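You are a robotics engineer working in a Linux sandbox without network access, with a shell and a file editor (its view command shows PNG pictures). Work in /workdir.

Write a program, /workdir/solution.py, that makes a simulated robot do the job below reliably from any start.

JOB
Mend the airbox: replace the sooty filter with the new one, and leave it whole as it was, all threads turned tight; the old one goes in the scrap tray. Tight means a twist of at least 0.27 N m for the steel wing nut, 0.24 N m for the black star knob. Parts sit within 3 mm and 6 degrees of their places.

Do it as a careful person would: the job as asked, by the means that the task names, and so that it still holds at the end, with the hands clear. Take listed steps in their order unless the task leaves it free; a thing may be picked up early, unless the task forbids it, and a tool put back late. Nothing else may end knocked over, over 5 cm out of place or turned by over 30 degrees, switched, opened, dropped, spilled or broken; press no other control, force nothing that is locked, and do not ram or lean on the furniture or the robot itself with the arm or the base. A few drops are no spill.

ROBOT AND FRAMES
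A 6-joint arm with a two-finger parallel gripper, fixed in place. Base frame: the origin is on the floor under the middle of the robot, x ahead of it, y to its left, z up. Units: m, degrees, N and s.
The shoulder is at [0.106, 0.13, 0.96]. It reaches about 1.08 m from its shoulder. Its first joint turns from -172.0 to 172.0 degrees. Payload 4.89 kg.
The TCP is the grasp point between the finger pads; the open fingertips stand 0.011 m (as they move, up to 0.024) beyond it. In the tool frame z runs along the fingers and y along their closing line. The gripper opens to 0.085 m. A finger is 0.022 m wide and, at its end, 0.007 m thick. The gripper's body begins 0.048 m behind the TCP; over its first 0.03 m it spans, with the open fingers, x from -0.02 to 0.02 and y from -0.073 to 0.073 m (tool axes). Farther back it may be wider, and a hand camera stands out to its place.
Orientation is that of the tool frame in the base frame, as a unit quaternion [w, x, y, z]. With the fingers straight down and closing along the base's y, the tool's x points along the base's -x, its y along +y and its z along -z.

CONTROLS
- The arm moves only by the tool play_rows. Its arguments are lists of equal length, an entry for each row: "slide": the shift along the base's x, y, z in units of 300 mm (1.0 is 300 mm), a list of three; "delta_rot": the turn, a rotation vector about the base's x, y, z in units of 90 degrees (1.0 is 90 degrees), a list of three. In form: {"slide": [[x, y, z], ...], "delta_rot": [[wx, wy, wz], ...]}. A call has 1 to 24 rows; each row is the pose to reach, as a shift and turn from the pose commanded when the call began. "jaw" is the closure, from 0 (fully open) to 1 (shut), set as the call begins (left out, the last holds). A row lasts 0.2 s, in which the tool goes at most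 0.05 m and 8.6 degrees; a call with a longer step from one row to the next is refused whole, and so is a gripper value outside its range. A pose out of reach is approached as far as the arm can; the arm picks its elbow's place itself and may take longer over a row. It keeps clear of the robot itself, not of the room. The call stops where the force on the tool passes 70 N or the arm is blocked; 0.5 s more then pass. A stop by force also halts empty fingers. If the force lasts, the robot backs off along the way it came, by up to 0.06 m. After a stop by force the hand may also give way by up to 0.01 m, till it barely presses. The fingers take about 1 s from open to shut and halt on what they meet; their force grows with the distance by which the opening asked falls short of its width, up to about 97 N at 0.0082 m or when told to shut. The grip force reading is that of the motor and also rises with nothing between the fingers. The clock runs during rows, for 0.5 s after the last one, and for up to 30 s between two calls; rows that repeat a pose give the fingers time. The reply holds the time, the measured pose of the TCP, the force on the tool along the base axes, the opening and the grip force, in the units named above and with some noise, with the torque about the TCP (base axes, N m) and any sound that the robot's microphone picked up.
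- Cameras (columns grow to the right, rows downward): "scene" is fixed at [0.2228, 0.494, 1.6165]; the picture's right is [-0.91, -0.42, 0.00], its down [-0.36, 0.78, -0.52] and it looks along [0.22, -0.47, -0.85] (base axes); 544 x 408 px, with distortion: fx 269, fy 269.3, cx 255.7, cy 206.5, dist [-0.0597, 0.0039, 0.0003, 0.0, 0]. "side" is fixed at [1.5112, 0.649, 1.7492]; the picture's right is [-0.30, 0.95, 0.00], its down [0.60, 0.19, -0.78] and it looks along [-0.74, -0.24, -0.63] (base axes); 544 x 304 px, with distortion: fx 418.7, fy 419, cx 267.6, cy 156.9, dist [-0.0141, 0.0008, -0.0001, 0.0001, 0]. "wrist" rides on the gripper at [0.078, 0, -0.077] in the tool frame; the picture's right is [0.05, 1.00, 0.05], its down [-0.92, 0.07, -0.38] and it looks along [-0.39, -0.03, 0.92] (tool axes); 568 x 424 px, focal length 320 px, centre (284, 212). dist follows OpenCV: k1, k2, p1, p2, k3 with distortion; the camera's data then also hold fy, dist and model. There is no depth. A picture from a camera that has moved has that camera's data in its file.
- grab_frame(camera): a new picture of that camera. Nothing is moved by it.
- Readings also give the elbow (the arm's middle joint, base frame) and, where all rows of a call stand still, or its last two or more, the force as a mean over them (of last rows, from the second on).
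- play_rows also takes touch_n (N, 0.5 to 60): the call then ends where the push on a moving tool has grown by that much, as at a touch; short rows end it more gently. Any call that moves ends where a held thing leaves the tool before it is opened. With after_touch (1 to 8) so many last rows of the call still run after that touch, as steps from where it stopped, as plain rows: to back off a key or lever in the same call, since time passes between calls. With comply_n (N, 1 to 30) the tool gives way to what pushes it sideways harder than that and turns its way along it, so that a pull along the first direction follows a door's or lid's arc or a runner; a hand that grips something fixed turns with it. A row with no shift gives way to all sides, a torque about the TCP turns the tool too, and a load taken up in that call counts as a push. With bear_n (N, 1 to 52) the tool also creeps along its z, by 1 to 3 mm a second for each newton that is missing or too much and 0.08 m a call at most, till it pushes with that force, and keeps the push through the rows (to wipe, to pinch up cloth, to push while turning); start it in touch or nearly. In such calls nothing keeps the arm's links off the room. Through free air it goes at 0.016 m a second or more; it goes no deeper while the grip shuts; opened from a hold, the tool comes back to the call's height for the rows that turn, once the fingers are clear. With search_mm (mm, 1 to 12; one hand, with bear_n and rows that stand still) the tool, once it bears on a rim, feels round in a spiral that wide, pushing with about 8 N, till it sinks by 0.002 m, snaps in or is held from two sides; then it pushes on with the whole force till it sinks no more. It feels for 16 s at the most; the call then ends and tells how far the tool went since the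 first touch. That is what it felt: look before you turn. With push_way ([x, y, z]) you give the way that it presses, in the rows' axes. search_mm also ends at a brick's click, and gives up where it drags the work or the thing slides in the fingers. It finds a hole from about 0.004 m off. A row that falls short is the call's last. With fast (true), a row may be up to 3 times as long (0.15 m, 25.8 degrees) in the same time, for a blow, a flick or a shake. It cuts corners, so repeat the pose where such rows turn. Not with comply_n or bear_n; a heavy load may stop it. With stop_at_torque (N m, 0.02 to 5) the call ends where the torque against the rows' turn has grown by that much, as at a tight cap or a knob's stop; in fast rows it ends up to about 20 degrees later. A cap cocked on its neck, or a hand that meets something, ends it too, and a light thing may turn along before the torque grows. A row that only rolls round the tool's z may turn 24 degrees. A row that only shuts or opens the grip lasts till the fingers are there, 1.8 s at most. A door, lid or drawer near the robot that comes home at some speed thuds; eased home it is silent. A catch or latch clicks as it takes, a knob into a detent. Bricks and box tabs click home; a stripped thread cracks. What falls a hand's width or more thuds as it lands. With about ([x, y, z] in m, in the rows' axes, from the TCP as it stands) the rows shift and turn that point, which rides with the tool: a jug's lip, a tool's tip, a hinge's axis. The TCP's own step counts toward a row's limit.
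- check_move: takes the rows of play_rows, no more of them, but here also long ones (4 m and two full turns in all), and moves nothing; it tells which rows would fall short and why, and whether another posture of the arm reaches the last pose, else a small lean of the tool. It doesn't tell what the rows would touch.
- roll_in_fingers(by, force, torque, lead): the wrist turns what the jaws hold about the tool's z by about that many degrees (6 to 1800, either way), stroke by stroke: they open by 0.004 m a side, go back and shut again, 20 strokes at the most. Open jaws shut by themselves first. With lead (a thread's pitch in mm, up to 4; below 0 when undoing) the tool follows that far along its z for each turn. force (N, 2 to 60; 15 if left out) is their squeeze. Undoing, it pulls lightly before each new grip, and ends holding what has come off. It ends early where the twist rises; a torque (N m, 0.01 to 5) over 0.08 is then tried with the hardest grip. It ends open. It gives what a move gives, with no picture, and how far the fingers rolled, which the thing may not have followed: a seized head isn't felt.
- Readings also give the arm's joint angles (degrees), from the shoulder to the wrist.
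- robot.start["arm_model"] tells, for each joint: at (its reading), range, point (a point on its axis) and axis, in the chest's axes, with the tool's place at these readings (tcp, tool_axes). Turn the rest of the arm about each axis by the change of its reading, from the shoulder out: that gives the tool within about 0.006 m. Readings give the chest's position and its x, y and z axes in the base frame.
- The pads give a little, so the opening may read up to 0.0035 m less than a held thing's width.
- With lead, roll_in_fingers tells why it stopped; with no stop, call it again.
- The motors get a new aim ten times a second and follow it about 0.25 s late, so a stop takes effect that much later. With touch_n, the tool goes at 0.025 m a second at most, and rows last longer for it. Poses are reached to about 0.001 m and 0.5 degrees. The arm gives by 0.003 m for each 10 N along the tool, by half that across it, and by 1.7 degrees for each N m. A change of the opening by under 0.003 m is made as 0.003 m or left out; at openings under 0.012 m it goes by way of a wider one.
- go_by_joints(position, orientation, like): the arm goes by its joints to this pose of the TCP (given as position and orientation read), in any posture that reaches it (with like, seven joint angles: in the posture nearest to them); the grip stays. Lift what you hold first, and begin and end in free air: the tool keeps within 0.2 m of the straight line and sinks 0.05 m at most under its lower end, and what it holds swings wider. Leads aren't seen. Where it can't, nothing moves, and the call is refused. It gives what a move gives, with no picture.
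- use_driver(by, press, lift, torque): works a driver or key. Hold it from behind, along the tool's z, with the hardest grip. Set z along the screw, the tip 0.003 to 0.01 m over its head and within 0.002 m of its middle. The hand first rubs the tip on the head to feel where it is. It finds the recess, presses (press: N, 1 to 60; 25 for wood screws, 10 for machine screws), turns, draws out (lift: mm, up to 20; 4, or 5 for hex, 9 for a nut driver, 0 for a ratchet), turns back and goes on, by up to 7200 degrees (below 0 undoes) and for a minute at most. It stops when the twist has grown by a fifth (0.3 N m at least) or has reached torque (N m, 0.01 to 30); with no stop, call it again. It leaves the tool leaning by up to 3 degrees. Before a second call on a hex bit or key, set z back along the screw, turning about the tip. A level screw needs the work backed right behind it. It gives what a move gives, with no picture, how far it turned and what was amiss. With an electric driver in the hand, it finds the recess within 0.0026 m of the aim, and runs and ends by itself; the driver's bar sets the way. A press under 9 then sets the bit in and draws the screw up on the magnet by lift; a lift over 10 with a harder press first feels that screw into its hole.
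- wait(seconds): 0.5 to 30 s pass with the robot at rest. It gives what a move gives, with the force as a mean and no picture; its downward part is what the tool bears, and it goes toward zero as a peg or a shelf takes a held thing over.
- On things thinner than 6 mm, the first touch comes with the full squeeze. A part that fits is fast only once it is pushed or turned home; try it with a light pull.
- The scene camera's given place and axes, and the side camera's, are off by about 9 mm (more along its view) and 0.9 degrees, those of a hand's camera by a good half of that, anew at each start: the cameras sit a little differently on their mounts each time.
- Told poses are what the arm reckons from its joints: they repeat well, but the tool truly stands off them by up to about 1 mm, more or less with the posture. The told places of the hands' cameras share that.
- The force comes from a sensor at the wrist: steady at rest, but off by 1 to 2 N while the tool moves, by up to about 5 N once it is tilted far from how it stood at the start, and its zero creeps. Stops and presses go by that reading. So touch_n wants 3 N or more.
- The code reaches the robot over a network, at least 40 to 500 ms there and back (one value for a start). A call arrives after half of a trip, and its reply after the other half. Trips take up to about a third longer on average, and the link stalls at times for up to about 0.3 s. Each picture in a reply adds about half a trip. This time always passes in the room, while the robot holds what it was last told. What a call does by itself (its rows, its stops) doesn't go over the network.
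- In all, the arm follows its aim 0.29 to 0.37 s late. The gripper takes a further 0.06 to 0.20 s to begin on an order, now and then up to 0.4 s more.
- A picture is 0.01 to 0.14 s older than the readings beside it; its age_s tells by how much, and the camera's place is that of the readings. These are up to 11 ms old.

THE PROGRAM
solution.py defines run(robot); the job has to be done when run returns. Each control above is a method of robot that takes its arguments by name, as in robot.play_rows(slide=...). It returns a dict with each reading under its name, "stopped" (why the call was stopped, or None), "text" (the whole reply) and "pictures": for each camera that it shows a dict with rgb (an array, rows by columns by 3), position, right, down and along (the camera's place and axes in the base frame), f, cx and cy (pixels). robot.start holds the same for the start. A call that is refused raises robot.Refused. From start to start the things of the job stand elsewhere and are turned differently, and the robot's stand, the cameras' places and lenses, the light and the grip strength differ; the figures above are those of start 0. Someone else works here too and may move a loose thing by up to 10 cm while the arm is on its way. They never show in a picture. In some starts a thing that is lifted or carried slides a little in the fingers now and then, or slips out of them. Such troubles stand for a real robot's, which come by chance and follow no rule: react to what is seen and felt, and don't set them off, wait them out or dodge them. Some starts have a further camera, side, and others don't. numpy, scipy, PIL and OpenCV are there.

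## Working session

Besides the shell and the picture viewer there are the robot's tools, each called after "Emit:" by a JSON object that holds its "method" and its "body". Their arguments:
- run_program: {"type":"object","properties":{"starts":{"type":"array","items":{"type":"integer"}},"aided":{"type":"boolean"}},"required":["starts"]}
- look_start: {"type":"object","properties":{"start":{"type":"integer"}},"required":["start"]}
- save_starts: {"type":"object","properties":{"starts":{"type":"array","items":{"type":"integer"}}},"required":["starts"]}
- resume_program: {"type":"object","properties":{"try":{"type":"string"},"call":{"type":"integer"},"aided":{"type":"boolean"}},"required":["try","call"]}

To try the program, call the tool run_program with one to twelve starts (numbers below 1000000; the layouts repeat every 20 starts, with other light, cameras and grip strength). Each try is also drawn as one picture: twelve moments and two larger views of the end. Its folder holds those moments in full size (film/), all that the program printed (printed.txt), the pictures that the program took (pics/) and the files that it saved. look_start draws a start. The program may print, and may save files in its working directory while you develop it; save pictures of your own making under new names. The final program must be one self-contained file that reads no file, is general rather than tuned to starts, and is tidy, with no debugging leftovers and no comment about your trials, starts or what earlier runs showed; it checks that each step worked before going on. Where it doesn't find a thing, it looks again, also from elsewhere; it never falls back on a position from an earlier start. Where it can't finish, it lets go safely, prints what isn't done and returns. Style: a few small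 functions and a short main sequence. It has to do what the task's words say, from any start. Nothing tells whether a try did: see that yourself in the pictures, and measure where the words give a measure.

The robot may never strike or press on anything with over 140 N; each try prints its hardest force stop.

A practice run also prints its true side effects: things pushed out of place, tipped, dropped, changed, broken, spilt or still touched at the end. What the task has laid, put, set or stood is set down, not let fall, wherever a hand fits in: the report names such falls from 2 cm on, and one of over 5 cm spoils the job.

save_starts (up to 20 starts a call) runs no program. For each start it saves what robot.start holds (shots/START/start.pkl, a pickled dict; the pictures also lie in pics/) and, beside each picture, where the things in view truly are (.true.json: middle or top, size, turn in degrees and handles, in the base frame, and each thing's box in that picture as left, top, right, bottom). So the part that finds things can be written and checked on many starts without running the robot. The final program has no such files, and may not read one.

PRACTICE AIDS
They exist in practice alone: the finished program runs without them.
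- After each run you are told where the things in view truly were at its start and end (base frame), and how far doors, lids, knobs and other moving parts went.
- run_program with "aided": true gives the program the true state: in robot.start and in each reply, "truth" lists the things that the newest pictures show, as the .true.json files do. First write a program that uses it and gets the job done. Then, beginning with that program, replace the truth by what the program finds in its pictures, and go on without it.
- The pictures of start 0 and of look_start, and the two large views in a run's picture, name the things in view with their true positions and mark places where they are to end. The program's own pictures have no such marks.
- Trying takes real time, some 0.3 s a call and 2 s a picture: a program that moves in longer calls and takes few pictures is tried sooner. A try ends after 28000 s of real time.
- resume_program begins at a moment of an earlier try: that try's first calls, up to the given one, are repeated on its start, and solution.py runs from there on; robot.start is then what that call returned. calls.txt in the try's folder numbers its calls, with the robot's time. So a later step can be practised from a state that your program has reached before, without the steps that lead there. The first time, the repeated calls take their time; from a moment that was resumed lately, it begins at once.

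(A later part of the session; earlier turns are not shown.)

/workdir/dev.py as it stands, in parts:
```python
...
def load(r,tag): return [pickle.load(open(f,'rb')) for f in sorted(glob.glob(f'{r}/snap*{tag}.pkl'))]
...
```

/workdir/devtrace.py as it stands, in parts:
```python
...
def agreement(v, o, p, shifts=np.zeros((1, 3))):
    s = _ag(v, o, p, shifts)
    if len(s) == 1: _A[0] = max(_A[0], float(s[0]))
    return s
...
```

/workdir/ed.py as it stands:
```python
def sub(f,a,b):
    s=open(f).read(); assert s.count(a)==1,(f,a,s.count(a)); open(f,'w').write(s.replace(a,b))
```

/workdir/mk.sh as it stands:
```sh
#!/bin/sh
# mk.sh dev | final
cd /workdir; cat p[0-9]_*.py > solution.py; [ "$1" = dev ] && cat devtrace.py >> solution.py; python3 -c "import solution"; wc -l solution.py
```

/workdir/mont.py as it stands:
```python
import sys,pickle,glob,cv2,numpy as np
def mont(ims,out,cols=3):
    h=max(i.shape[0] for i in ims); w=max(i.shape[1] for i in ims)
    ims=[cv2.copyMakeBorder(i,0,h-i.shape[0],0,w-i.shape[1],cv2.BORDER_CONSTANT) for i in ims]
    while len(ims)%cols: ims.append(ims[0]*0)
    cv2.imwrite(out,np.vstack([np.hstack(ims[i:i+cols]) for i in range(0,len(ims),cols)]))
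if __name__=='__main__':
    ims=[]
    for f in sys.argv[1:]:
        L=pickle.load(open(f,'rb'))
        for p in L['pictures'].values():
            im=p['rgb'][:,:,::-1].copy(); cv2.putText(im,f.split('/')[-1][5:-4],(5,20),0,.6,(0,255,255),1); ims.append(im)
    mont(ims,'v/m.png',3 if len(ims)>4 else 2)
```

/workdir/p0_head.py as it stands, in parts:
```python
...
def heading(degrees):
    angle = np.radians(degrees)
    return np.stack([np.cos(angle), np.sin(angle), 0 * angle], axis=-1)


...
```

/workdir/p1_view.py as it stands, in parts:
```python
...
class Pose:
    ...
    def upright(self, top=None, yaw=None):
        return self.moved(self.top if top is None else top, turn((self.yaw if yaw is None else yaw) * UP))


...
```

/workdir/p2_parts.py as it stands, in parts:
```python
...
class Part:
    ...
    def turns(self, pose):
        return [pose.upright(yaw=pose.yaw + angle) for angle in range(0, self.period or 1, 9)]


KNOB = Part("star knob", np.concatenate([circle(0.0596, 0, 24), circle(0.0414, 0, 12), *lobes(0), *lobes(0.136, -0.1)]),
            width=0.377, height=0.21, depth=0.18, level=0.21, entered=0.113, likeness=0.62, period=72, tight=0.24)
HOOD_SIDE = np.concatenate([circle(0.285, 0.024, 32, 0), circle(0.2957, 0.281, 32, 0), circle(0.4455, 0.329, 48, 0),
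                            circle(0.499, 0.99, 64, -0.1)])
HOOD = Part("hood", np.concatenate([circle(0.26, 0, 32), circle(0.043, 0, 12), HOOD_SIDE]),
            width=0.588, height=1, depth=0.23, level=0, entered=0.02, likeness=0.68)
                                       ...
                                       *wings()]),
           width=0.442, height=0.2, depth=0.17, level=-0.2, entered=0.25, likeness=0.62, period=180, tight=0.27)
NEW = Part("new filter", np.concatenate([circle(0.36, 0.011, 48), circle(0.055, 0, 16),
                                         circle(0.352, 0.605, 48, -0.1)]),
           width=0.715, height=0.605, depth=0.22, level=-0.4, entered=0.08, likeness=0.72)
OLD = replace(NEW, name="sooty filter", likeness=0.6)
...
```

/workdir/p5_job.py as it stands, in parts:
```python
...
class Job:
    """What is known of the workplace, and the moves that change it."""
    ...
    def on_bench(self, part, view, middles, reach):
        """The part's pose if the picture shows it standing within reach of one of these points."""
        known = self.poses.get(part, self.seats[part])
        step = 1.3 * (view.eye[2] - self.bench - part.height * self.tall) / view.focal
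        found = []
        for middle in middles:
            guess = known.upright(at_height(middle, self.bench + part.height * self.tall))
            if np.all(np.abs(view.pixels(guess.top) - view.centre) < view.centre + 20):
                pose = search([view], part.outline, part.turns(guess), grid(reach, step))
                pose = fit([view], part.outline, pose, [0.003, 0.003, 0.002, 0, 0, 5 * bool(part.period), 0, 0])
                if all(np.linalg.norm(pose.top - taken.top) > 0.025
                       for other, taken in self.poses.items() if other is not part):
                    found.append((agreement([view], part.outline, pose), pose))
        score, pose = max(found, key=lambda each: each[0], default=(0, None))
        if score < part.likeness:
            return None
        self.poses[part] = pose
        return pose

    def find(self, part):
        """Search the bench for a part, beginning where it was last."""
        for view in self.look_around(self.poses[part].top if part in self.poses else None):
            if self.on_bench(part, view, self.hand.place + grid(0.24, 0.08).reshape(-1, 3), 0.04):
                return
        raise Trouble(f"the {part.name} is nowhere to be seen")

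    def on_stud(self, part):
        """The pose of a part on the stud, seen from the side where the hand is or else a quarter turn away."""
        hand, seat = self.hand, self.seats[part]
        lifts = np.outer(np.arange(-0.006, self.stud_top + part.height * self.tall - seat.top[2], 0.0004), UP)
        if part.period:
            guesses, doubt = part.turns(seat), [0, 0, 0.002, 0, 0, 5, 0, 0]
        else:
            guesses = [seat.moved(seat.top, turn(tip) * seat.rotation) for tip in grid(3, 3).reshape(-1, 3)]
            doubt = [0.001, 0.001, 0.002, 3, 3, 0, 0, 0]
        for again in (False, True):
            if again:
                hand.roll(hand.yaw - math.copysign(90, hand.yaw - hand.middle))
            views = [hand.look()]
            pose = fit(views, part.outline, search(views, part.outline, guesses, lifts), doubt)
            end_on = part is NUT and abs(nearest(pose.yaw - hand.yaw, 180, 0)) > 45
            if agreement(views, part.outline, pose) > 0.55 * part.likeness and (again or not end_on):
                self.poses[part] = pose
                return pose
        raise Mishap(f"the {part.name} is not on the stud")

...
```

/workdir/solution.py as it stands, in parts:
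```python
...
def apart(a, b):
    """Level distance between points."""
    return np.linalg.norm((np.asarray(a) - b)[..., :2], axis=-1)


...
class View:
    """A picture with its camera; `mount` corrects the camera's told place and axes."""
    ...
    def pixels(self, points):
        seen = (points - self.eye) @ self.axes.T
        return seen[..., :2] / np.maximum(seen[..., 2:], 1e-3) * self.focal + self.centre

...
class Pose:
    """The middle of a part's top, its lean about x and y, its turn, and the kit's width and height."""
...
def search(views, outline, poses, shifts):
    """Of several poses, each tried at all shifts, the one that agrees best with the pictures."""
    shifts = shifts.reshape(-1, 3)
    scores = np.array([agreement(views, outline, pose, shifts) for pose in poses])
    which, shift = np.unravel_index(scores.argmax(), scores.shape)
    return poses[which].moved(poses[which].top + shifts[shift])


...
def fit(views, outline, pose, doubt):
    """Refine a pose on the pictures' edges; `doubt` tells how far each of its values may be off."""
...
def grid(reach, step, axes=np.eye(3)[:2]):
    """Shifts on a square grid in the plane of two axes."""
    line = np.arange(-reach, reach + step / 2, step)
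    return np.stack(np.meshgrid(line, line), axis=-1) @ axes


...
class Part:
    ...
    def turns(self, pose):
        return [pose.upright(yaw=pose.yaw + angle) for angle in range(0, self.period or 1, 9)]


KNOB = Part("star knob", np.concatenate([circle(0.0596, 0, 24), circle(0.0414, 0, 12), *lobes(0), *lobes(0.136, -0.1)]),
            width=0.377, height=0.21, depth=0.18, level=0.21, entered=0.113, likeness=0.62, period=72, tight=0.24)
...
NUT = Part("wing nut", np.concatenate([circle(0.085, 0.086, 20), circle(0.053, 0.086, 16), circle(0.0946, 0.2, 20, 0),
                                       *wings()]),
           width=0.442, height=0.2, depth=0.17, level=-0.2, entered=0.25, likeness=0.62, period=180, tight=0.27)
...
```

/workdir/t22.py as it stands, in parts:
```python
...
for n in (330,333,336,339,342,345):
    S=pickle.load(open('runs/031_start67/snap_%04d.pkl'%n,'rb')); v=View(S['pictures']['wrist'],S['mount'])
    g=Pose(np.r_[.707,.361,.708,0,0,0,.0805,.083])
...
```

View /workdir/v/m.png

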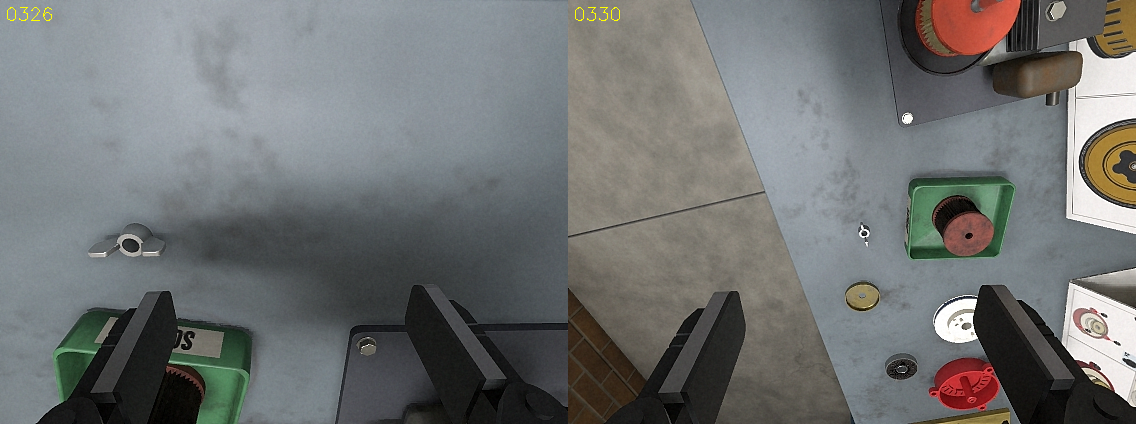

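```bash
cd /workdir && nproc && cat > t23.py <<'EOF'
import pickle,numpy as np,cv2,glob,re,sys
from multiprocessing import Pool
import solution
from solution import *
solution.agreement=ag=solution._ag
cv2.setNumThreads(1)
def one(d):
    T=open(d+'/trace.txt').read()
    m=re.search(r'size ([\d.]+) ([\d.]+) rear \S+ bench ([\d.]+)',T); W,H,B=map(float,m.groups())
    P={}
    for name in ('wing nut','star knob','hood','new filter'):
        m=re.search(r'^ *(\d+) .*on_bench %s .*P\[(\S+) (\S+) ([\d.]+)\|.*y(-?\d+)'%name,T,re.M)
        if not m: return []
        P[name]=(int(m[1]),np.array([float(m[i]) for i in (2,3,4)])/1000)
    m=re.search(r'^ *(\d+) .*refit new',T,re.M)
    if not m: return []
    out=[]
    for f in sorted(glob.glob(d+'/snap_*.pkl')):
        n=int(f[-8:-4])
        if not P['wing nut'][0]<n<=int(m[1]): continue
        S=pickle.load(open(f,'rb')); v=View(S['pictures']['wrist'],S['mount'])
        if v.eye[2]-B<.28: continue
        for part in (NUT,KNOB):
            p0=P[part.name][1]
            if apart(p0,v.eye)>.24 or np.any(np.abs(v.pixels(p0)-v.centre)>v.centre-20): continue
            step=1.3*(v.eye[2]-p0[2])/v.focal; res=[]
            for mid in p0+grid(.08,.08).reshape(-1,3):
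                g=Pose(np.r_[mid,0,0,0,W,H])
                p=search([v],part.outline,part.turns(g),grid(.04,step)); p=fit([v],part.outline,p,[.003,.003,.002,0,0,5,0,0])
                if all(np.linalg.norm(p.top-q[1])>.025 for k,q in P.items() if k!=part.name): res.append((float(ag([v],part.outline,p)[0]),apart(p.top,p0)))
            out.append((d[5:],n,part.name,max([s for s,a in res if a<.006],default=0),max([s for s,a in res if .03<a<.11],default=0),apart(p0,v.eye),*v.pixels(p0)))
        if len(out)>3: break
    return out
if __name__=='__main__':
    R=sum(Pool(4).map(one,sorted(glob.glob('runs/031*')+glob.glob('runs/022*')+glob.glob('runs/019*'))),[])
    pickle.dump(R,open('v/t23.pkl','wb'))
    for name in ('wing nut','star knob'):
        A=np.array([r[3:] for r in R if r[2]==name]); print(name,len(A))
        print(' true',np.percentile(A[:,0],[0,5,10,25,50,90]).round(2),' false',np.percentile(A[:,1],[10,50,75,90,95,100]).round(2))
        print(np.round(A[np.argsort(A[:,0]-A[:,1])[:10]],2))
EOF
time OMP_NUM_THREADS=1 python3 t23.py
```

```text
2
wing nut 30
 true [0.   0.   0.   0.64 0.71 0.77]  false [0.18 0.46 0.54 0.58 0.59 0.61]
[[0.0000e+00 6.1000e-01 1.4000e-01 1.8883e+02 1.4665e+02]
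 [0.0000e+00 5.8000e-01 1.4000e-01 1.8915e+02 1.4645e+02]
 [0.0000e+00 5.7000e-01 1.4000e-01 2.7993e+02 2.0004e+02]
 [0.0000e+00 5.7000e-01 1.2000e-01 1.8003e+02 1.3330e+02]
 [0.0000e+00 4.8000e-01 1.1000e-01 2.5148e+02 1.9546e+02]
 [6.4000e-01 5.9000e-01 1.6000e-01 3.5880e+02 2.4034e+02]
 [6.4000e-01 5.7000e-01 1.6000e-01 3.6414e+02 2.0389e+02]
 [6.4000e-01 5.4000e-01 1.1000e-01 2.3407e+02 1.7088e+02]
 [6.6000e-01 5.3000e-01 1.7000e-01 9.5410e+01 1.1818e+02]
 [6.6000e-01 5.1000e-01 1.6000e-01 1.1176e+02 1.3257e+02]]
star knob 35
 true [0.6  0.66 0.7  0.76 0.78 0.84]  false [0.18 0.3  0.31 0.32 0.33 0.33]
[[6.8000e-01 2.8000e-01 1.7000e-01 4.5025e+02 1.1105e+02]
 [7.1000e-01 2.9000e-01 1.6000e-01 4.9531e+02 2.0660e+01]
 [7.4000e-01 3.0000e-01 1.6000e-01 4.4365e+02 1.3117e+02]
 [7.2000e-01 2.8000e-01 1.8000e-01 4.3597e+02 1.1574e+02]
 [7.7000e-01 3.2000e-01 1.8000e-01 4.6429e+02 9.7060e+01]
 [6.2000e-01 1.6000e-01 2.0000e-02 2.8977e+02 3.1450e+01]
 [7.8000e-01 3.3000e-01 1.7000e-01 4.6602e+02 9.8650e+01]
 [7.8000e-01 3.0000e-01 1.7000e-01 4.5496e+02 1.0489e+02]
 [7.9000e-01 3.1000e-01 1.8000e-01 4.7008e+02 1.4706e+02]
 [8.0000e-01 3.1000e-01 1.7000e-01 4.6468e+02 7.1490e+01]]
real	1m7.983s
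user	2m1.334s
sys	0m7.635s
```

```bash
cd /workdir && python3 - <<'EOF'
import pickle
print([r[:2] for r in pickle.load(open('v/t23.pkl','rb')) if r[3]==0])
s=open('t23.py').read()
s=s.replace("res.append((float(ag([v],part.outline,p)[0]),apart(p.top,p0)))","res.append((float(ag([v],part.outline,p)[0]),apart(p.top,p0),*[ag([v],part.outline,p,r*heading(np.arange(0,360,2))).max() for r in (.012,.02,.03)]))")
s=s.replace("out.append((d[5:],n,part.name,max([s for s,a in res if a<.006],default=0),max([s for s,a in res if .03<a<.11],default=0),apart(p0,v.eye),*v.pixels(p0)))","out.append((d[5:],n,part.name,res))")
s=s.replace("for part in (NUT,KNOB)","for part in (NUT,)").replace("p0+grid(.08,.08)","p0+[.013,.02,0]+grid(.16,.08)").replace("len(out)>3","len(out)>1")
s=s.replace("m=re.search(r'^ *(\\d+) .*on_bench %s .*P\\[(\\S+) (\\S+) ([\\d.]+)\\|.*y(-?\\d+)'%name,T,re.M)","m=re.search(r'^ *(\\d+) .*on_bench %s .*%s -> P\\[(\\S+) (\\S+) ([\\d.]+)\\|.*y(-?\\d+)'%(name,'' if 'new' in name else '0.025'),T,re.M)")
s=s.replace("glob.glob('runs/019*')","glob.glob('runs/019*')+glob.glob('runs/021*')")
s=s[:s.index("    for name in ('wing nut','star knob'):\n        A=")]
open('t24.py','w').write(s)
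EOF
time OMP_NUM_THREADS=1 python3 t24.py; python3 - <<'EOF'
import pickle,numpy as np
np.set_printoptions(suppress=True,precision=2,linewidth=150)
R=pickle.load(open('/workdir/v/t23.pkl','rb')); print(len(R))
T=np.array([max([x for x in r[3] if x[1]<.006],default=(0,)*5) for r in R]); F=np.array([x for r in R for x in r[3] if x[1]>.03])
for k in (2,3,4):
    for w in (0,.5,1):
        print(k,w,'true',np.sort(T[:,0]-w*T[:,k])[:6],'false',np.sort(F[:,0]-w*F[:,k])[-6:])
EOF
```

```text
[('019_start47', 254), ('019_start47', 257), ('031_start62', 276), ('031_start62', 279), ('031_start62', 302)]
28
2 0 true [0.   0.61 0.63 0.64 0.64 0.64] false [0.59 0.6  0.62 0.62 0.63 0.66]
2 0.5 true [0.   0.53 0.54 0.55 0.55 0.56] false [0.52 0.53 0.55 0.56 0.57 0.58]
2 1 true [0.   0.42 0.44 0.45 0.46 0.47] false [0.45 0.46 0.47 0.48 0.49 0.54]
3 0 true [0.   0.61 0.63 0.64 0.64 0.64] false [0.59 0.6  0.62 0.62 0.63 0.66]
3 0.5 true [0.   0.55 0.56 0.57 0.58 0.58] false [0.54 0.54 0.54 0.57 0.57 0.58]
3 1 true [0.   0.46 0.49 0.51 0.51 0.52] false [0.47 0.48 0.48 0.5  0.51 0.55]
4 0 true [0.   0.61 0.63 0.64 0.64 0.64] false [0.59 0.6  0.62 0.62 0.63 0.66]
4 0.5 true [0.   0.56 0.58 0.59 0.61 0.61] false [0.54 0.54 0.55 0.56 0.58 0.59]
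4 1 true [0.   0.52 0.53 0.53 0.56 0.57] false [0.49 0.49 0.49 0.5  0.53 0.53]
real	1m51.897s
user	3m10.709s
sys	0m20.430s
```

```bash
cd /workdir && python3 - <<'EOF'
s=open('t24.py').read()
s=s.replace("*[ag([v],part.outline,p,r*heading(np.arange(0,360,2))).max() for r in (.012,.02,.03)]))","p.values))")
s=s.replace("len(out)>1","len(out)>2").replace("apart(p0,v.eye)>.24","apart(p0,v.eye)>.26")
open('t24.py','w').write(s)
EOF
time OMP_NUM_THREADS=1 python3 t24.py; cat > t25.py <<'EOF'
import pickle,numpy as np,cv2,solution
from solution import *
from mont import mont
ag=solution._ag
np.set_printoptions(suppress=True,precision=2,linewidth=150)
R=pickle.load(open('/workdir/v/t23.pkl','rb')); print(len(R))
R+=[('031_start67',n,'',[(0,0,np.r_[.7074,.3608,.7064,0,0,129,.0766,.0826])]) for n in (330,333,342)]
T=[];F=[]
for d,n,_,res in R:
    S=pickle.load(open('runs/%s/snap_%04d.pkl'%(d,n),'rb')); v=View(S['pictures']['wrist'],S['mount'])
    if not any(a<.006 for s,a,p in res): print('missed',d,n)
    for s,a,p in res:
        p=Pose(p)
        if s==0: p=fit([v],NUT.outline,search([v],NUT.outline,[p],grid(.004,.001)),[.003,.003,.002,0,0,5,0,0]); s=ag([v],NUT.outline,p)[0]
        if a>.006 and (a<.03 or s<.35): continue
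        y=NUT.outline[:,0,1]; sc=[ag([v],NUT.outline[m],p)[0] for m in (y<-.1,abs(y)<=.1,y>.1)]
        im=cv2.resize(cv2.getRectSubPix(S['pictures']['wrist']['rgb'][:,:,::-1].copy(),(60,60),tuple(np.clip(v.pixels(p.top),0,[567,423]))),None,fx=2,fy=2)
        cv2.putText(im,'%.2f %.2f'%(s,min(sc)),(2,12),0,.45,(0,255,255))
        (T if a<.006 else F).append((s,min(sc),np.mean(sc),im))
for k in range(3): print(k,'true',np.sort([t[k] for t in T])[:8],'false',np.sort([t[k] for t in F])[-8:])
mont([t[3] for t in sorted(T,key=lambda t:t[1])[:10]]+[t[3] for t in sorted(F,key=lambda t:-t[0])[:10]]+[t[3] for t in sorted(F,key=lambda t:-t[1])[:10]],'v/m.png',10)
EOF
python3 t25.py
```

```text
33
missed 019_start47 254
0 true [0.54 0.55 0.58 0.61 0.63 0.64 0.64 0.64] false [0.59 0.59 0.6  0.61 0.62 0.62 0.63 0.66]
1 true [0.4  0.44 0.44 0.45 0.46 0.49 0.5  0.51] false [0.28 0.29 0.31 0.33 0.33 0.36 0.38 0.38]
2 true [0.5  0.51 0.51 0.56 0.58 0.59 0.59 0.61] false [0.48 0.48 0.49 0.49 0.5  0.51 0.52 0.55]
real	2m4.091s
user	3m37.884s
sys	0m21.420s
```

View /workdir/v/m.png

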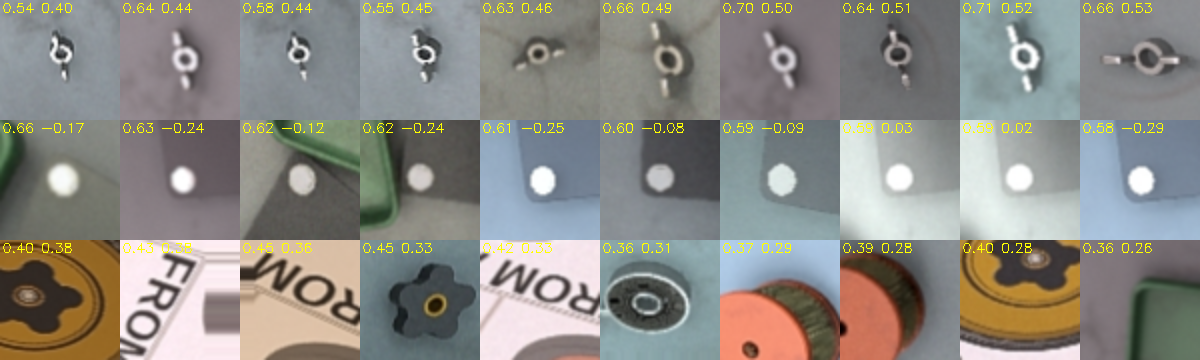

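```bash
cd /workdir && python3 - <<'EOF'
from ed import sub
sub('p5_job.py','''                pose = fit([view], part.outline, pose, [0.003, 0.003, 0.002, 0, 0, 5 * bool(part.period), 0, 0])
                if all(np.linalg.norm(pose.top - taken.top) > 0.025
                       for other, taken in self.poses.items() if other is not part):
                    found.append((agreement([view], part.outline, pose), pose))
        score, pose = max(found, key=lambda each: each[0], default=(0, None))
        if score < part.likeness:
            return None
        self.poses[part] = pose
        return pose
''','''                pose = fit([view], part.outline, pose, [0.003, 0.003, 0.002, 0, 0, 5 * bool(part.period), 0, 0])
                if part.shows(view, pose) and all(np.linalg.norm(pose.top - taken.top) > 0.025
                                                  for other, taken in self.poses.items() if other is not part):
                    found.append(pose)
        if not found:
            return None
        self.poses[part] = max(found, key=lambda pose: agreement([view], part.outline, pose))
        return self.poses[part]
''')
sub('p2_parts.py','''        return [pose.upright(yaw=pose.yaw + angle) for angle in range(0, self.period or 1, 9)]
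''','''        return [pose.upright(yaw=pose.yaw + angle) for angle in range(0, self.period or 1, 9)]

    def shows(self, view, pose):
        """Whether a picture shows the part in this pose, with its middle and both its sides."""
        third = np.digitize(self.outline[:, 0, 1], [-0.1, 0.1])
        return (agreement([view], self.outline, pose) > self.likeness
                and all(agreement([view], self.outline[third == each], pose) > 0.25 for each in range(3)))
''')
sub('p2_parts.py','likeness=0.62, period=180','likeness=0.5, period=180')
sub('p2_parts.py','likeness=0.62, period=72','likeness=0.56, period=72')
sub('p5_job.py','> 0.55 * part.likeness and','> 0.35 and')
sub('p5_job.py','grid(0.24, 0.08).reshape(-1, 3), 0.04)','grid(0.25, 0.05).reshape(-1, 3), 0.025)')
EOF
./mk.sh dev; for p in 'star knob' 'wing nut' hood 'new filter' 'sooty filter'; do echo $p $(grep -h "on_stud $p" runs/0{19,21,22,31}*/trace.txt | grep -o 'a=[0-9.]*' | sort | head -4); done
cat > t26.py <<'EOF'
import pickle,numpy as np,cv2,glob,re,sys,time
from multiprocessing import Pool
exec(''.join(open(f).read() for f in sorted(glob.glob('p[0-9]_*.py'))))
cv2.setNumThreads(1)
PARTS={p.name:p for p in (KNOB,HOOD,NUT,NEW,OLD)}
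def thirds(v,part,p):
    t=np.digitize(part.outline[:,0,1],[-.1,.1]); return min(agreement([v],part.outline[t==e],p)[0] for e in range(3))
def load(f):
    S=pickle.load(open(f,'rb')); return S,View(S['pictures']['wrist'],S['mount'])
def one(d):
    T=open(d+'/trace.txt').read()
    m=re.search(r'size ([\d.]+) ([\d.]+) rear \S+ bench ([\d.]+)',T); W,H,B=map(float,m.groups())
    j=Job(None); j.bench=B; j.seats={p:Pose(np.r_[0,0,0,0,0,0,W,H]) for p in PARTS.values()}
    out=[]; P={}
    for m in re.finditer(r'^ *(\d+) .*on_bench ([a-z ]+) \. .* (\S+) -> P\[(\S+) (\S+) ([\d.]+)\|.*y(-?\d+)',T,re.M):
        part=PARTS[m[2]]; p=Pose(np.r_[np.array([float(m[i]) for i in (4,5,6)])/1000,0,0,float(m[7]),W,H])
        S,v=load(d+'/snap_%04d.pkl'%int(m[1])); out.append(('third',part.name,thirds(v,part,p),d,m[1]))
        if part not in P and (m[3]=='0.025' or part is NEW): P[part]=(int(m[1]),p)
    m=re.search(r'^ *(\d+) .*refit new',T,re.M)
    if not m or '021' in d: return out
    for f in sorted(glob.glob(d+'/snap_*.pkl')):
        n=int(f[-8:-4])
        if not P[NUT][0]<n<=int(m[1]): continue
        S,v=load(f)
        if v.eye[2]-B<.28: continue
        for part in (NUT,KNOB):
            j.poses={k:q[1] for k,q in P.items()}; p0=P[part][1].top; place=np.array(S['state']['position']); t=time.process_time()
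            r=j.on_bench(part,v,place+grid(.25,.05).reshape(-1,3),.025)
            vis=apart(p0,v.eye)<.24 and np.all(np.abs(v.pixels(p0)-v.centre)<v.centre-20)
            out.append(('find',part.name,'ok' if r and apart(r.top,p0)<.008 else 'FALSE %.2f'%agreement([v],part.outline,r)[0] if r else 'MISS' if vis else 'absent',d,n,time.process_time()-t))
        break
    return out
if __name__=='__main__':
    R=sum(Pool(2).map(one,sorted(sum((glob.glob('runs/%s*'%b) for b in ('019','021','022','031')),[])),1),[])
    for name in PARTS: print(name,np.sort([r[2] for r in R if r[:2]==('third',name)])[:5].round(2))
    from collections import Counter
    print(Counter(r[1:3] for r in R if r[0]=='find'),np.max([r[5] for r in R if r[0]=='find'])); print([r[1:5] for r in R if r[0]=='find' and r[2][0] in 'FM'])
EOF
time OMP_NUM_THREADS=1 python3 t26.py
```

```text
994 solution.py
star knob a=0.63 a=0.64 a=0.65 a=0.65
wing nut a=0.45 a=0.45 a=0.45 a=0.46
hood a=0.74 a=0.74 a=0.75 a=0.75
new filter a=0.78 a=0.79 a=0.79 a=0.79
sooty filter a=0.66 a=0.68 a=0.70 a=0.70multiprocessing.pool.RemoteTraceback: 
"""
Traceback (most recent call last):
  File "/workdir/t26.py", line 28, in one
    r=j.on_bench(part,v,place+grid(.25,.05).reshape(-1,3),.025)
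  File "<string>", line 575, in on_bench
AttributeError: 'Job' object has no attribute 'tall'
"""

The above exception was the direct cause of the following exception:

Traceback (most recent call last):
  File "/workdir/t26.py", line 34, in <module>
    R=sum(Pool(2).map(one,sorted(sum((glob.glob('runs/%s*'%b) for b in ('019','021','022','031')),[])),1),[])
          ~~~~~~~~~~~^^^^^^^^^^^^^^^^^^^^^^^^^^^^^^^^^^^^^^^^^^^^^^^^^^^^^^^^^^^^^^^^^^^^^^^^^^^^^^^^^^^^
AttributeError: 'Job' object has no attribute 'tall'

real	0m4.464s
user	0m6.679s
sys	0m0.381s
```

```bash
cd /workdir; sed -i 's/j.bench=B;/j.bench=B; j.tall=H;/' t26.py && time OMP_NUM_THREADS=1 python3 t26.py; grep -B6 -A12 '!!' runs/031_start62/trace.txt | cut -c1-150 | head -24;  grep -B4 -A10 '!!' runs/031_start63/trace.txt | cut -c1-150 | head -20
```

```text
star knob [0.33 0.53 0.56 0.56 0.58]
hood [0.69 0.7  0.71 0.73 0.75]
wing nut [0.43 0.45 0.48 0.49 0.49]
new filter [0.84 0.87 0.88 0.88 0.88]
sooty filter [0.6  0.67 0.69 0.76 0.77]
Counter({('star knob', 'absent'): 31, ('wing nut', 'absent'): 21, ('wing nut', 'ok'): 12, ('star knob', 'FALSE 0.57'): 1, ('star knob', 'FALSE 0.56'): 1}) 12.700751941000007
[('star knob', 'FALSE 0.57', 'runs/019_start30', 229), ('star knob', 'FALSE 0.56', 'runs/022_start50', 243)]
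 236   434   on_stud wing nut -> P[397.4 472.7 735.4|0.0 0.0 y151] a=0.67
 244   448  see_held  -> P[397.3 472.8 798.7|-0.6 -0.9 y-29] a=0.75 in P[0.1 0.1 -10.6|0.1 0.8 y180] F54
 244   448  set_down wing nut [0.5954, 0.5067, 0.6168]
 244   448   best_way wing nut [0.5954, 0.5067, 0.6309] .. 0 -> (148,0)
 245   448   STOP stopped in row 7: the held thing left the tool; the commanded pose is now the measured one
 245   448   SOUND heard: thud
 246   453  set_down !! Mishap('the wing nut is not in the fingers') 0.00
 249   458  free_spot wing nut -> [0.4474, 0.3267, 0.6168]
 249   458  best_way wing nut [0.4474, 0.3267, 0.6309] .. 0 -> (88,0)
 249   458  find wing nut
 252   462   on_bench wing nut . .. 0.04 -> P[587.5 519.2 631.6|0.0 0.0 y-5] a=0.74
 252   462  pick_up wing nut
 252   462   best_way wing nut [0.5875, 0.5192, 0.6316] [-725.0395, -545.0395, -365.0395, -185.0395, -5.0395, 174.9605, 354.9605, 534.9605] -> (-5.039
 257   479   on_bench wing nut . . 0.02 -> P[586.6 519.9 631.5|0.0 0.0 y-5] a=0.75
 260   486   grasp wing nut -5.327 0 -> None
 262   489  see_held  -> P[587.2 519.6 796.5|0.5 1.6 y-5] a=0.66 in P[1.4 -0.0 -12.0|0.2 1.5 y0] F90
 262   489  set_down wing nut [0.4474, 0.3267, 0.6168]
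 262   489   best_way wing nut [0.4474, 0.3267, 0.6309] .. 1.536 -> (103,1.536)
 266   498   see_held  -> P[447.2 327.3 676.2|0.2 -0.6 y103] a=0.64 in P[1.8 -0.2 -11.8|-0.8 1.3 y-0] F89
 444   775   best_way hood [0.3066, 0.328, 0.763] .. -> (59.46,0)
 449   780   on_bench hood . . 0.02 -> P[306.7 328.2 762.8|0.0 0.0 y-91] a=0.94
 452   787   grasp hood 59.46 0 -> None
 453   787  STOP stopped in row 5: the held thing left the tool; the commanded pose is now the measured one
 454   790  see_held !! Mishap('the hood is not in the fingers') 0.00
 454   790  find hood
 458   794   on_bench hood . .. 0.04 -> P[324.8 307.1 763.2|0.0 0.0 y-91] a=0.93
 458   794  pick_up hood
 458   794   best_way hood [0.3248, 0.3071, 0.7632] .. -> (89.46,0)
 462   801   on_bench hood . . 0.02 -> P[325.3 307.4 762.9|0.0 0.0 y-91] a=0.90
 465   808   grasp hood 89.46 0 -> None
 467   810  see_held  -> P[324.9 307.1 947.6|-0.0 0.0 y-95] a=0.85 in P[0.1 0.2 -2.5|-0.3 0.0 y175] F37
 467   810  slip_on hood
 470   815   see_held  -> P[425.9 424.9 928.4|0.0 -0.5 y3] a=0.84 in P[0.2 -0.1 -3.2|-0.0 0.2 y178] F25
 474   825   see_held  -> P[426.7 424.2 822.7|-0.1 0.2 y-0] a=0.81 in P[0.7 0.0 -3.1|-0.0 0.1 y179] F26
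real	4m23.767s
user	8m41.900s
sys	0m0.700s
```

```bash
cd /workdir && python3 - <<'EOF'
from ed import sub
sub('p2_parts.py','likeness=0.56, period=72','likeness=0.62, period=72')
EOF
awk 'length>120{print FILENAME": "FNR}' p[0-9]_*.py; ./mk.sh dev
```

```text
994 solution.py
```

Emit:
{"method": "run_program", "body": {"starts": [67,72,73,74,75,76,77,78,79,56,57,87]}}

```text
start 67: the program ran to its end; ended at 1313 s after 621 calls; force stops 0; side effects: none; picture: runs/032_start67/film.png
truly, at the start (base frame, m): new filter middle [0.591, 0.204, 0.716], turned 15.0 degrees; yellow airbox hood middle [0.478, 0.318, 0.794], turned 38.0 degrees; black star knob middle [0.478, 0.318, 0.846], turned -19.0 degrees; scrap top [0.639, 0.452, 0.694], turned 26.0 degrees
truly, at the end (base frame, m): new filter middle [0.479, 0.318, 0.778], turned 16.0 degrees; yellow airbox hood middle [0.479, 0.318, 0.794], turned 38.0 degrees; black star knob middle [0.478, 0.318, 0.845], turned 27.0 degrees; sooty filter middle [0.639, 0.452, 0.72], turned 38.0 degrees; scrap top [0.639, 0.452, 0.694], turned 27.0 degrees; airbox leaflet middle [0.371, 0.523, 0.817], turned 43.0 degrees; scrap tray middle [0.639, 0.452, 0.705], turned 27.0 degrees; gold friction plate middle [0.805, 0.407, 0.695], turned 5.0 degrees
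The airbox is mended.

start 72: the program ran to its end; ended at 941 s after 545 calls; force stops 0; side effects: none; picture: runs/032_start72/film.png
truly, at the start (base frame, m): new filter middle [0.771, 0.579, 0.721], turned 13.0 degrees; yellow airbox hood middle [0.488, 0.529, 0.797], turned 45.0 degrees; black star knob middle [0.488, 0.529, 0.847], turned 45.0 degrees; scrap top [0.656, 0.698, 0.7], turned 71.0 degrees; door lever middle [-0.231, 0.449, 1.004], turned to -0.0 degrees (shut 0.0, open 40.0)
truly, at the end (base frame, m): new filter middle [0.488, 0.529, 0.781], turned 117.0 degrees; yellow airbox hood middle [0.488, 0.528, 0.797], turned 45.0 degrees; black star knob middle [0.488, 0.529, 0.847], turned 148.0 degrees; sooty filter middle [0.656, 0.701, 0.725], turned -45.0 degrees; scrap top [0.656, 0.698, 0.7], turned 71.0 degrees; airbox leaflet middle [0.284, 0.694, 0.832], turned 44.0 degrees; scrap tray middle [0.656, 0.698, 0.711], turned 71.0 degrees
truly, parts that move: door lever turns from 0 (shut) to 40 (open) degrees: -0 at the start, -0 to -0 on the way, -0 at the end
The airbox is mended.

start 73: the program ran to its end; ended at 953 s after 546 calls; force stops 0; side effects: none; picture: runs/032_start73/film.png
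truly, at the start (base frame, m): new filter middle [0.691, 0.521, 0.742], turned -148.0 degrees; yellow airbox hood middle [0.506, 0.441, 0.811], turned 40.0 degrees; black star knob middle [0.506, 0.441, 0.857], turned -126.0 degrees; scrap top [0.624, 0.625, 0.723], turned 71.0 degrees
truly, at the end (base frame, m): new filter middle [0.506, 0.441, 0.796], turned -145.0 degrees; yellow airbox hood middle [0.506, 0.442, 0.811], turned 40.0 degrees; black star knob middle [0.506, 0.441, 0.856], turned 52.0 degrees; sooty filter middle [0.625, 0.626, 0.745], turned 40.0 degrees; scrap top [0.624, 0.625, 0.723], turned 71.0 degrees; airbox leaflet middle [0.309, 0.591, 0.837], turned 44.0 degrees; scrap tray middle [0.624, 0.625, 0.733], turned 71.0 degrees
The airbox is mended.

start 74: the program ran to its end; ended at 1196 s after 643 calls; force stops 0; side effects: none; picture: runs/032_start74/film.png
truly, at the start (base frame, m): new filter middle [0.592, 0.421, 0.787], turned 110.0 degrees; yellow airbox hood middle [0.465, 0.465, 0.866], turned 48.0 degrees; black star knob middle [0.465, 0.465, 0.917], turned 48.0 degrees; scrap top [0.563, 0.588, 0.766], turned 34.0 degrees; airbox leaflet middle [0.335, 0.666, 0.896], turned 42.0 degrees; scrap tray middle [0.563, 0.588, 0.778], turned 34.0 degrees
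truly, at the end (base frame, m): new filter middle [0.465, 0.465, 0.849], turned 117.0 degrees; yellow airbox hood middle [0.465, 0.465, 0.866], turned 48.0 degrees; black star knob middle [0.465, 0.465, 0.917], turned 48.0 degrees; sooty filter middle [0.564, 0.591, 0.792], turned 63.0 degrees; scrap top [0.563, 0.588, 0.766], turned 34.0 degrees; airbox leaflet middle [0.335, 0.666, 0.896], turned 42.0 degrees; scrap tray middle [0.563, 0.588, 0.778], turned 34.0 degrees; gold friction plate middle [0.756, 0.587, 0.766], turned 56.0 degrees
The airbox is mended.

start 75: the program ran to its end; ended at 972 s after 527 calls; force stops 0; side effects: none; picture: runs/032_start75/film.png
truly, at the start (base frame, m): new filter middle [0.551, 0.652, 0.863], turned -58.0 degrees; yellow airbox hood middle [0.321, 0.572, 0.951], turned 51.0 degrees; black star knob middle [0.321, 0.572, 1.011], turned 51.0 degrees; scrap top [0.427, 0.705, 0.837], turned 61.0 degrees
truly, at the end (base frame, m): new filter middle [0.321, 0.573, 0.932], turned 1.0 degrees; yellow airbox hood middle [0.154, 0.409, 0.882], turned 54.0 degrees; steel wing nut middle [0.321, 0.572, 0.971], turned 157.0 degrees; black star knob middle [0.329, 0.402, 0.843], turned 25.0 degrees; sooty filter middle [0.426, 0.707, 0.867], turned 52.0 degrees; scrap top [0.427, 0.705, 0.837], turned 61.0 degrees
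Stopped: the hood does not sit on its seat. Not done: fit the hood; fit and tighten the star knob.

start 76: the program ran to its end; ended at 1028 s after 587 calls; force stops 0; side effects: none; picture: runs/032_start76/film.png
truly, at the start (base frame, m): new filter middle [0.565, 0.428, 0.744], turned -104.0 degrees; yellow airbox hood middle [0.44, 0.493, 0.82], turned 46.0 degrees; black star knob middle [0.44, 0.493, 0.869], turned -41.0 degrees; scrap top [0.573, 0.698, 0.723], turned 50.0 degrees; door lever middle [-0.306, 0.436, 1.014], turned to -0.0 degrees (shut 0.0, open 40.0); airbox leaflet middle [0.277, 0.703, 0.855], turned 45.0 degrees
truly, at the end (base frame, m): new filter middle [0.44, 0.492, 0.805], turned -102.0 degrees; yellow airbox hood middle [0.44, 0.493, 0.82], turned 46.0 degrees; black star knob middle [0.44, 0.493, 0.869], turned 63.0 degrees; sooty filter middle [0.572, 0.699, 0.747], turned 46.0 degrees; scrap top [0.573, 0.699, 0.723], turned 50.0 degrees; airbox leaflet middle [0.277, 0.703, 0.855], turned 45.0 degrees; scrap tray middle [0.573, 0.699, 0.733], turned 50.0 degrees
truly, parts that move: door lever turns from 0 (shut) to 40 (open) degrees: -0 at the start, -0 to -0 on the way, -0 at the end
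The airbox is mended.

start 77: the program ran to its end; ended at 1140 s after 593 calls; force stops 0; side effects: none; picture: runs/032_start77/film.png
truly, at the start (base frame, m): new filter middle [0.557, 0.405, 0.674], turned 142.0 degrees; yellow airbox hood middle [0.379, 0.454, 0.748], turned 52.0 degrees; black star knob middle [0.379, 0.454, 0.798], turned 52.0 degrees; scrap top [0.502, 0.576, 0.652], turned 22.0 degrees; airbox leaflet middle [0.158, 0.61, 0.762], turned 46.0 degrees
truly, at the end (base frame, m): new filter middle [0.379, 0.454, 0.731], turned 149.0 degrees; yellow airbox hood middle [0.379, 0.455, 0.748], turned 52.0 degrees; black star knob middle [0.379, 0.454, 0.798], turned -106.0 degrees; sooty filter middle [0.502, 0.577, 0.677], turned 52.0 degrees; scrap top [0.502, 0.576, 0.652], turned 22.0 degrees; scrap tray middle [0.502, 0.576, 0.661], turned 22.0 degrees; airbox leaflet middle [0.158, 0.61, 0.762], turned 46.0 degrees
The airbox is mended.

start 78: the program ran to its end; ended at 1140 s after 567 calls; force stops 0; side effects: none; picture: runs/032_start78/film.png
truly, at the start (base frame, m): new filter middle [0.577, 0.451, 0.756], turned -22.0 degrees; yellow airbox hood middle [0.433, 0.416, 0.839], turned 39.0 degrees; black star knob middle [0.433, 0.416, 0.896], turned 115.0 degrees; scrap top [0.581, 0.622, 0.732], turned 28.0 degrees; airbox leaflet middle [0.246, 0.666, 0.856], turned 36.0 degrees; door lever middle [-0.234, 0.491, 1.043], turned to -0.0 degrees (shut 0.0, open 40.0)
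truly, at the end (base frame, m): new filter middle [0.434, 0.416, 0.82], turned -24.0 degrees; yellow airbox hood middle [0.433, 0.416, 0.839], turned 39.0 degrees; black star knob middle [0.433, 0.416, 0.895], turned 75.0 degrees; sooty filter middle [0.581, 0.625, 0.761], turned 44.0 degrees; scrap top [0.581, 0.622, 0.732], turned 28.0 degrees; airbox leaflet middle [0.246, 0.666, 0.856], turned 36.0 degrees; scrap tray middle [0.581, 0.622, 0.744], turned 28.0 degrees
truly, parts that move: door lever turns from 0 (shut) to 40 (open) degrees: -0 at the start, -0 to -0 on the way, -0 at the end
The airbox is mended.

start 79: the program ran to its end; ended at 1256 s after 601 calls; force stops 0; side effects: none; picture: runs/032_start79/film.png
truly, at the start (base frame, m): new filter middle [0.607, 0.504, 0.86], turned -174.0 degrees; yellow airbox hood middle [0.412, 0.446, 0.952], turned 40.0 degrees; black star knob middle [0.412, 0.446, 1.013], turned 142.0 degrees; scrap top [0.54, 0.398, 0.834], turned 147.0 degrees
truly, at the end (base frame, m): new filter middle [0.412, 0.447, 0.932], turned -97.0 degrees; yellow airbox hood middle [0.412, 0.447, 0.952], turned 40.0 degrees; black star knob middle [0.412, 0.446, 1.012], turned 101.0 degrees; sooty filter middle [0.541, 0.401, 0.864], turned 40.0 degrees; scrap top [0.541, 0.399, 0.834], turned 147.0 degrees; scrap tray middle [0.541, 0.399, 0.846], turned 147.0 degrees; airbox leaflet middle [0.194, 0.622, 0.99], turned 45.0 degrees
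The airbox is mended.

start 56: the program ran to its end; ended at 735 s after 384 calls; force stops 0; side effects: none; picture: runs/032_start56/film.png
truly, at the start (base frame, m): new filter middle [0.565, 0.428, 0.744], turned -104.0 degrees; yellow airbox hood middle [0.44, 0.493, 0.82], turned 46.0 degrees; black star knob middle [0.44, 0.493, 0.869], turned -41.0 degrees; scrap top [0.573, 0.698, 0.723], turned 50.0 degrees; airbox leaflet middle [0.277, 0.703, 0.855], turned 45.0 degrees
truly, at the end (base frame, m): new filter middle [0.476, 0.489, 0.809], turned -92.0 degrees; yellow airbox hood middle [0.334, 0.363, 0.759], turned -29.0 degrees; steel wing nut middle [0.544, 0.319, 0.727], turned -137.0 degrees; black star knob middle [0.431, 0.319, 0.728], turned 55.0 degrees; sooty filter middle [0.573, 0.699, 0.747], turned 46.0 degrees; scrap top [0.573, 0.698, 0.723], turned 50.0 degrees; airbox leaflet middle [0.277, 0.703, 0.855], turned 45.0 degrees
Stopped: the new filter cannot be picked up. Not done: fit the new filter; fit and tighten the wing nut; fit the hood; fit and tighten the star knob.

start 57: the program ran to its end; ended at 256 s after 139 calls; force stops 0; side effects: none; picture: runs/032_start57/film.png
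truly, at the start (base frame, m): new filter middle [0.557, 0.405, 0.674], turned 142.0 degrees; yellow airbox hood middle [0.379, 0.454, 0.748], turned 52.0 degrees; black star knob middle [0.379, 0.454, 0.798], turned 52.0 degrees; scrap top [0.503, 0.576, 0.652], turned 22.0 degrees; scrap tray middle [0.503, 0.576, 0.661], turned 22.0 degrees
truly, at the end (base frame, m): new filter middle [0.557, 0.405, 0.674], turned 142.0 degrees; yellow airbox hood middle [0.379, 0.454, 0.748], turned 52.0 degrees; black star knob middle [0.375, 0.288, 0.657], turned 53.0 degrees; scrap top [0.503, 0.576, 0.652], turned 22.0 degrees; airbox leaflet middle [0.158, 0.61, 0.762], turned 46.0 degrees
Stopped: there is no room on the bench for the hood. Not done: take off the hood; take off the wing nut; put the sooty filter in the scrap tray; fit the new filter; fit and tighten the wing nut; fit the hood; fit and tighten the star knob.

start 87: the program ran to its end; ended at 1064 s after 597 calls; force stops 0; side effects: none; picture: runs/032_start87/film.png
truly, at the start (base frame, m): new filter middle [0.591, 0.204, 0.716], turned 15.0 degrees; yellow airbox hood middle [0.478, 0.318, 0.794], turned 38.0 degrees; black star knob middle [0.478, 0.318, 0.846], turned -19.0 degrees; scrap top [0.639, 0.452, 0.694], turned 26.0 degrees; door lever middle [-0.158, 0.333, 1.028], turned to -0.0 degrees (shut 0.0, open 40.0); airbox leaflet middle [0.371, 0.523, 0.817], turned 43.0 degrees
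truly, at the end (base frame, m): new filter middle [0.478, 0.317, 0.778], turned 15.0 degrees; yellow airbox hood middle [0.478, 0.318, 0.794], turned 38.0 degrees; black star knob middle [0.478, 0.318, 0.845], turned -94.0 degrees; sooty filter middle [0.638, 0.454, 0.72], turned 38.0 degrees; scrap top [0.639, 0.452, 0.694], turned 26.0 degrees; airbox leaflet middle [0.371, 0.523, 0.817], turned 43.0 degrees; scrap tray middle [0.639, 0.452, 0.705], turned 26.0 degrees; gold friction plate middle [0.804, 0.407, 0.695], turned 5.0 degrees
truly, parts that move: door lever turns from 0 (shut) to 40 (open) degrees: -0 at the start, -0 to -0 on the way, -0 at the end
The airbox is mended.
```

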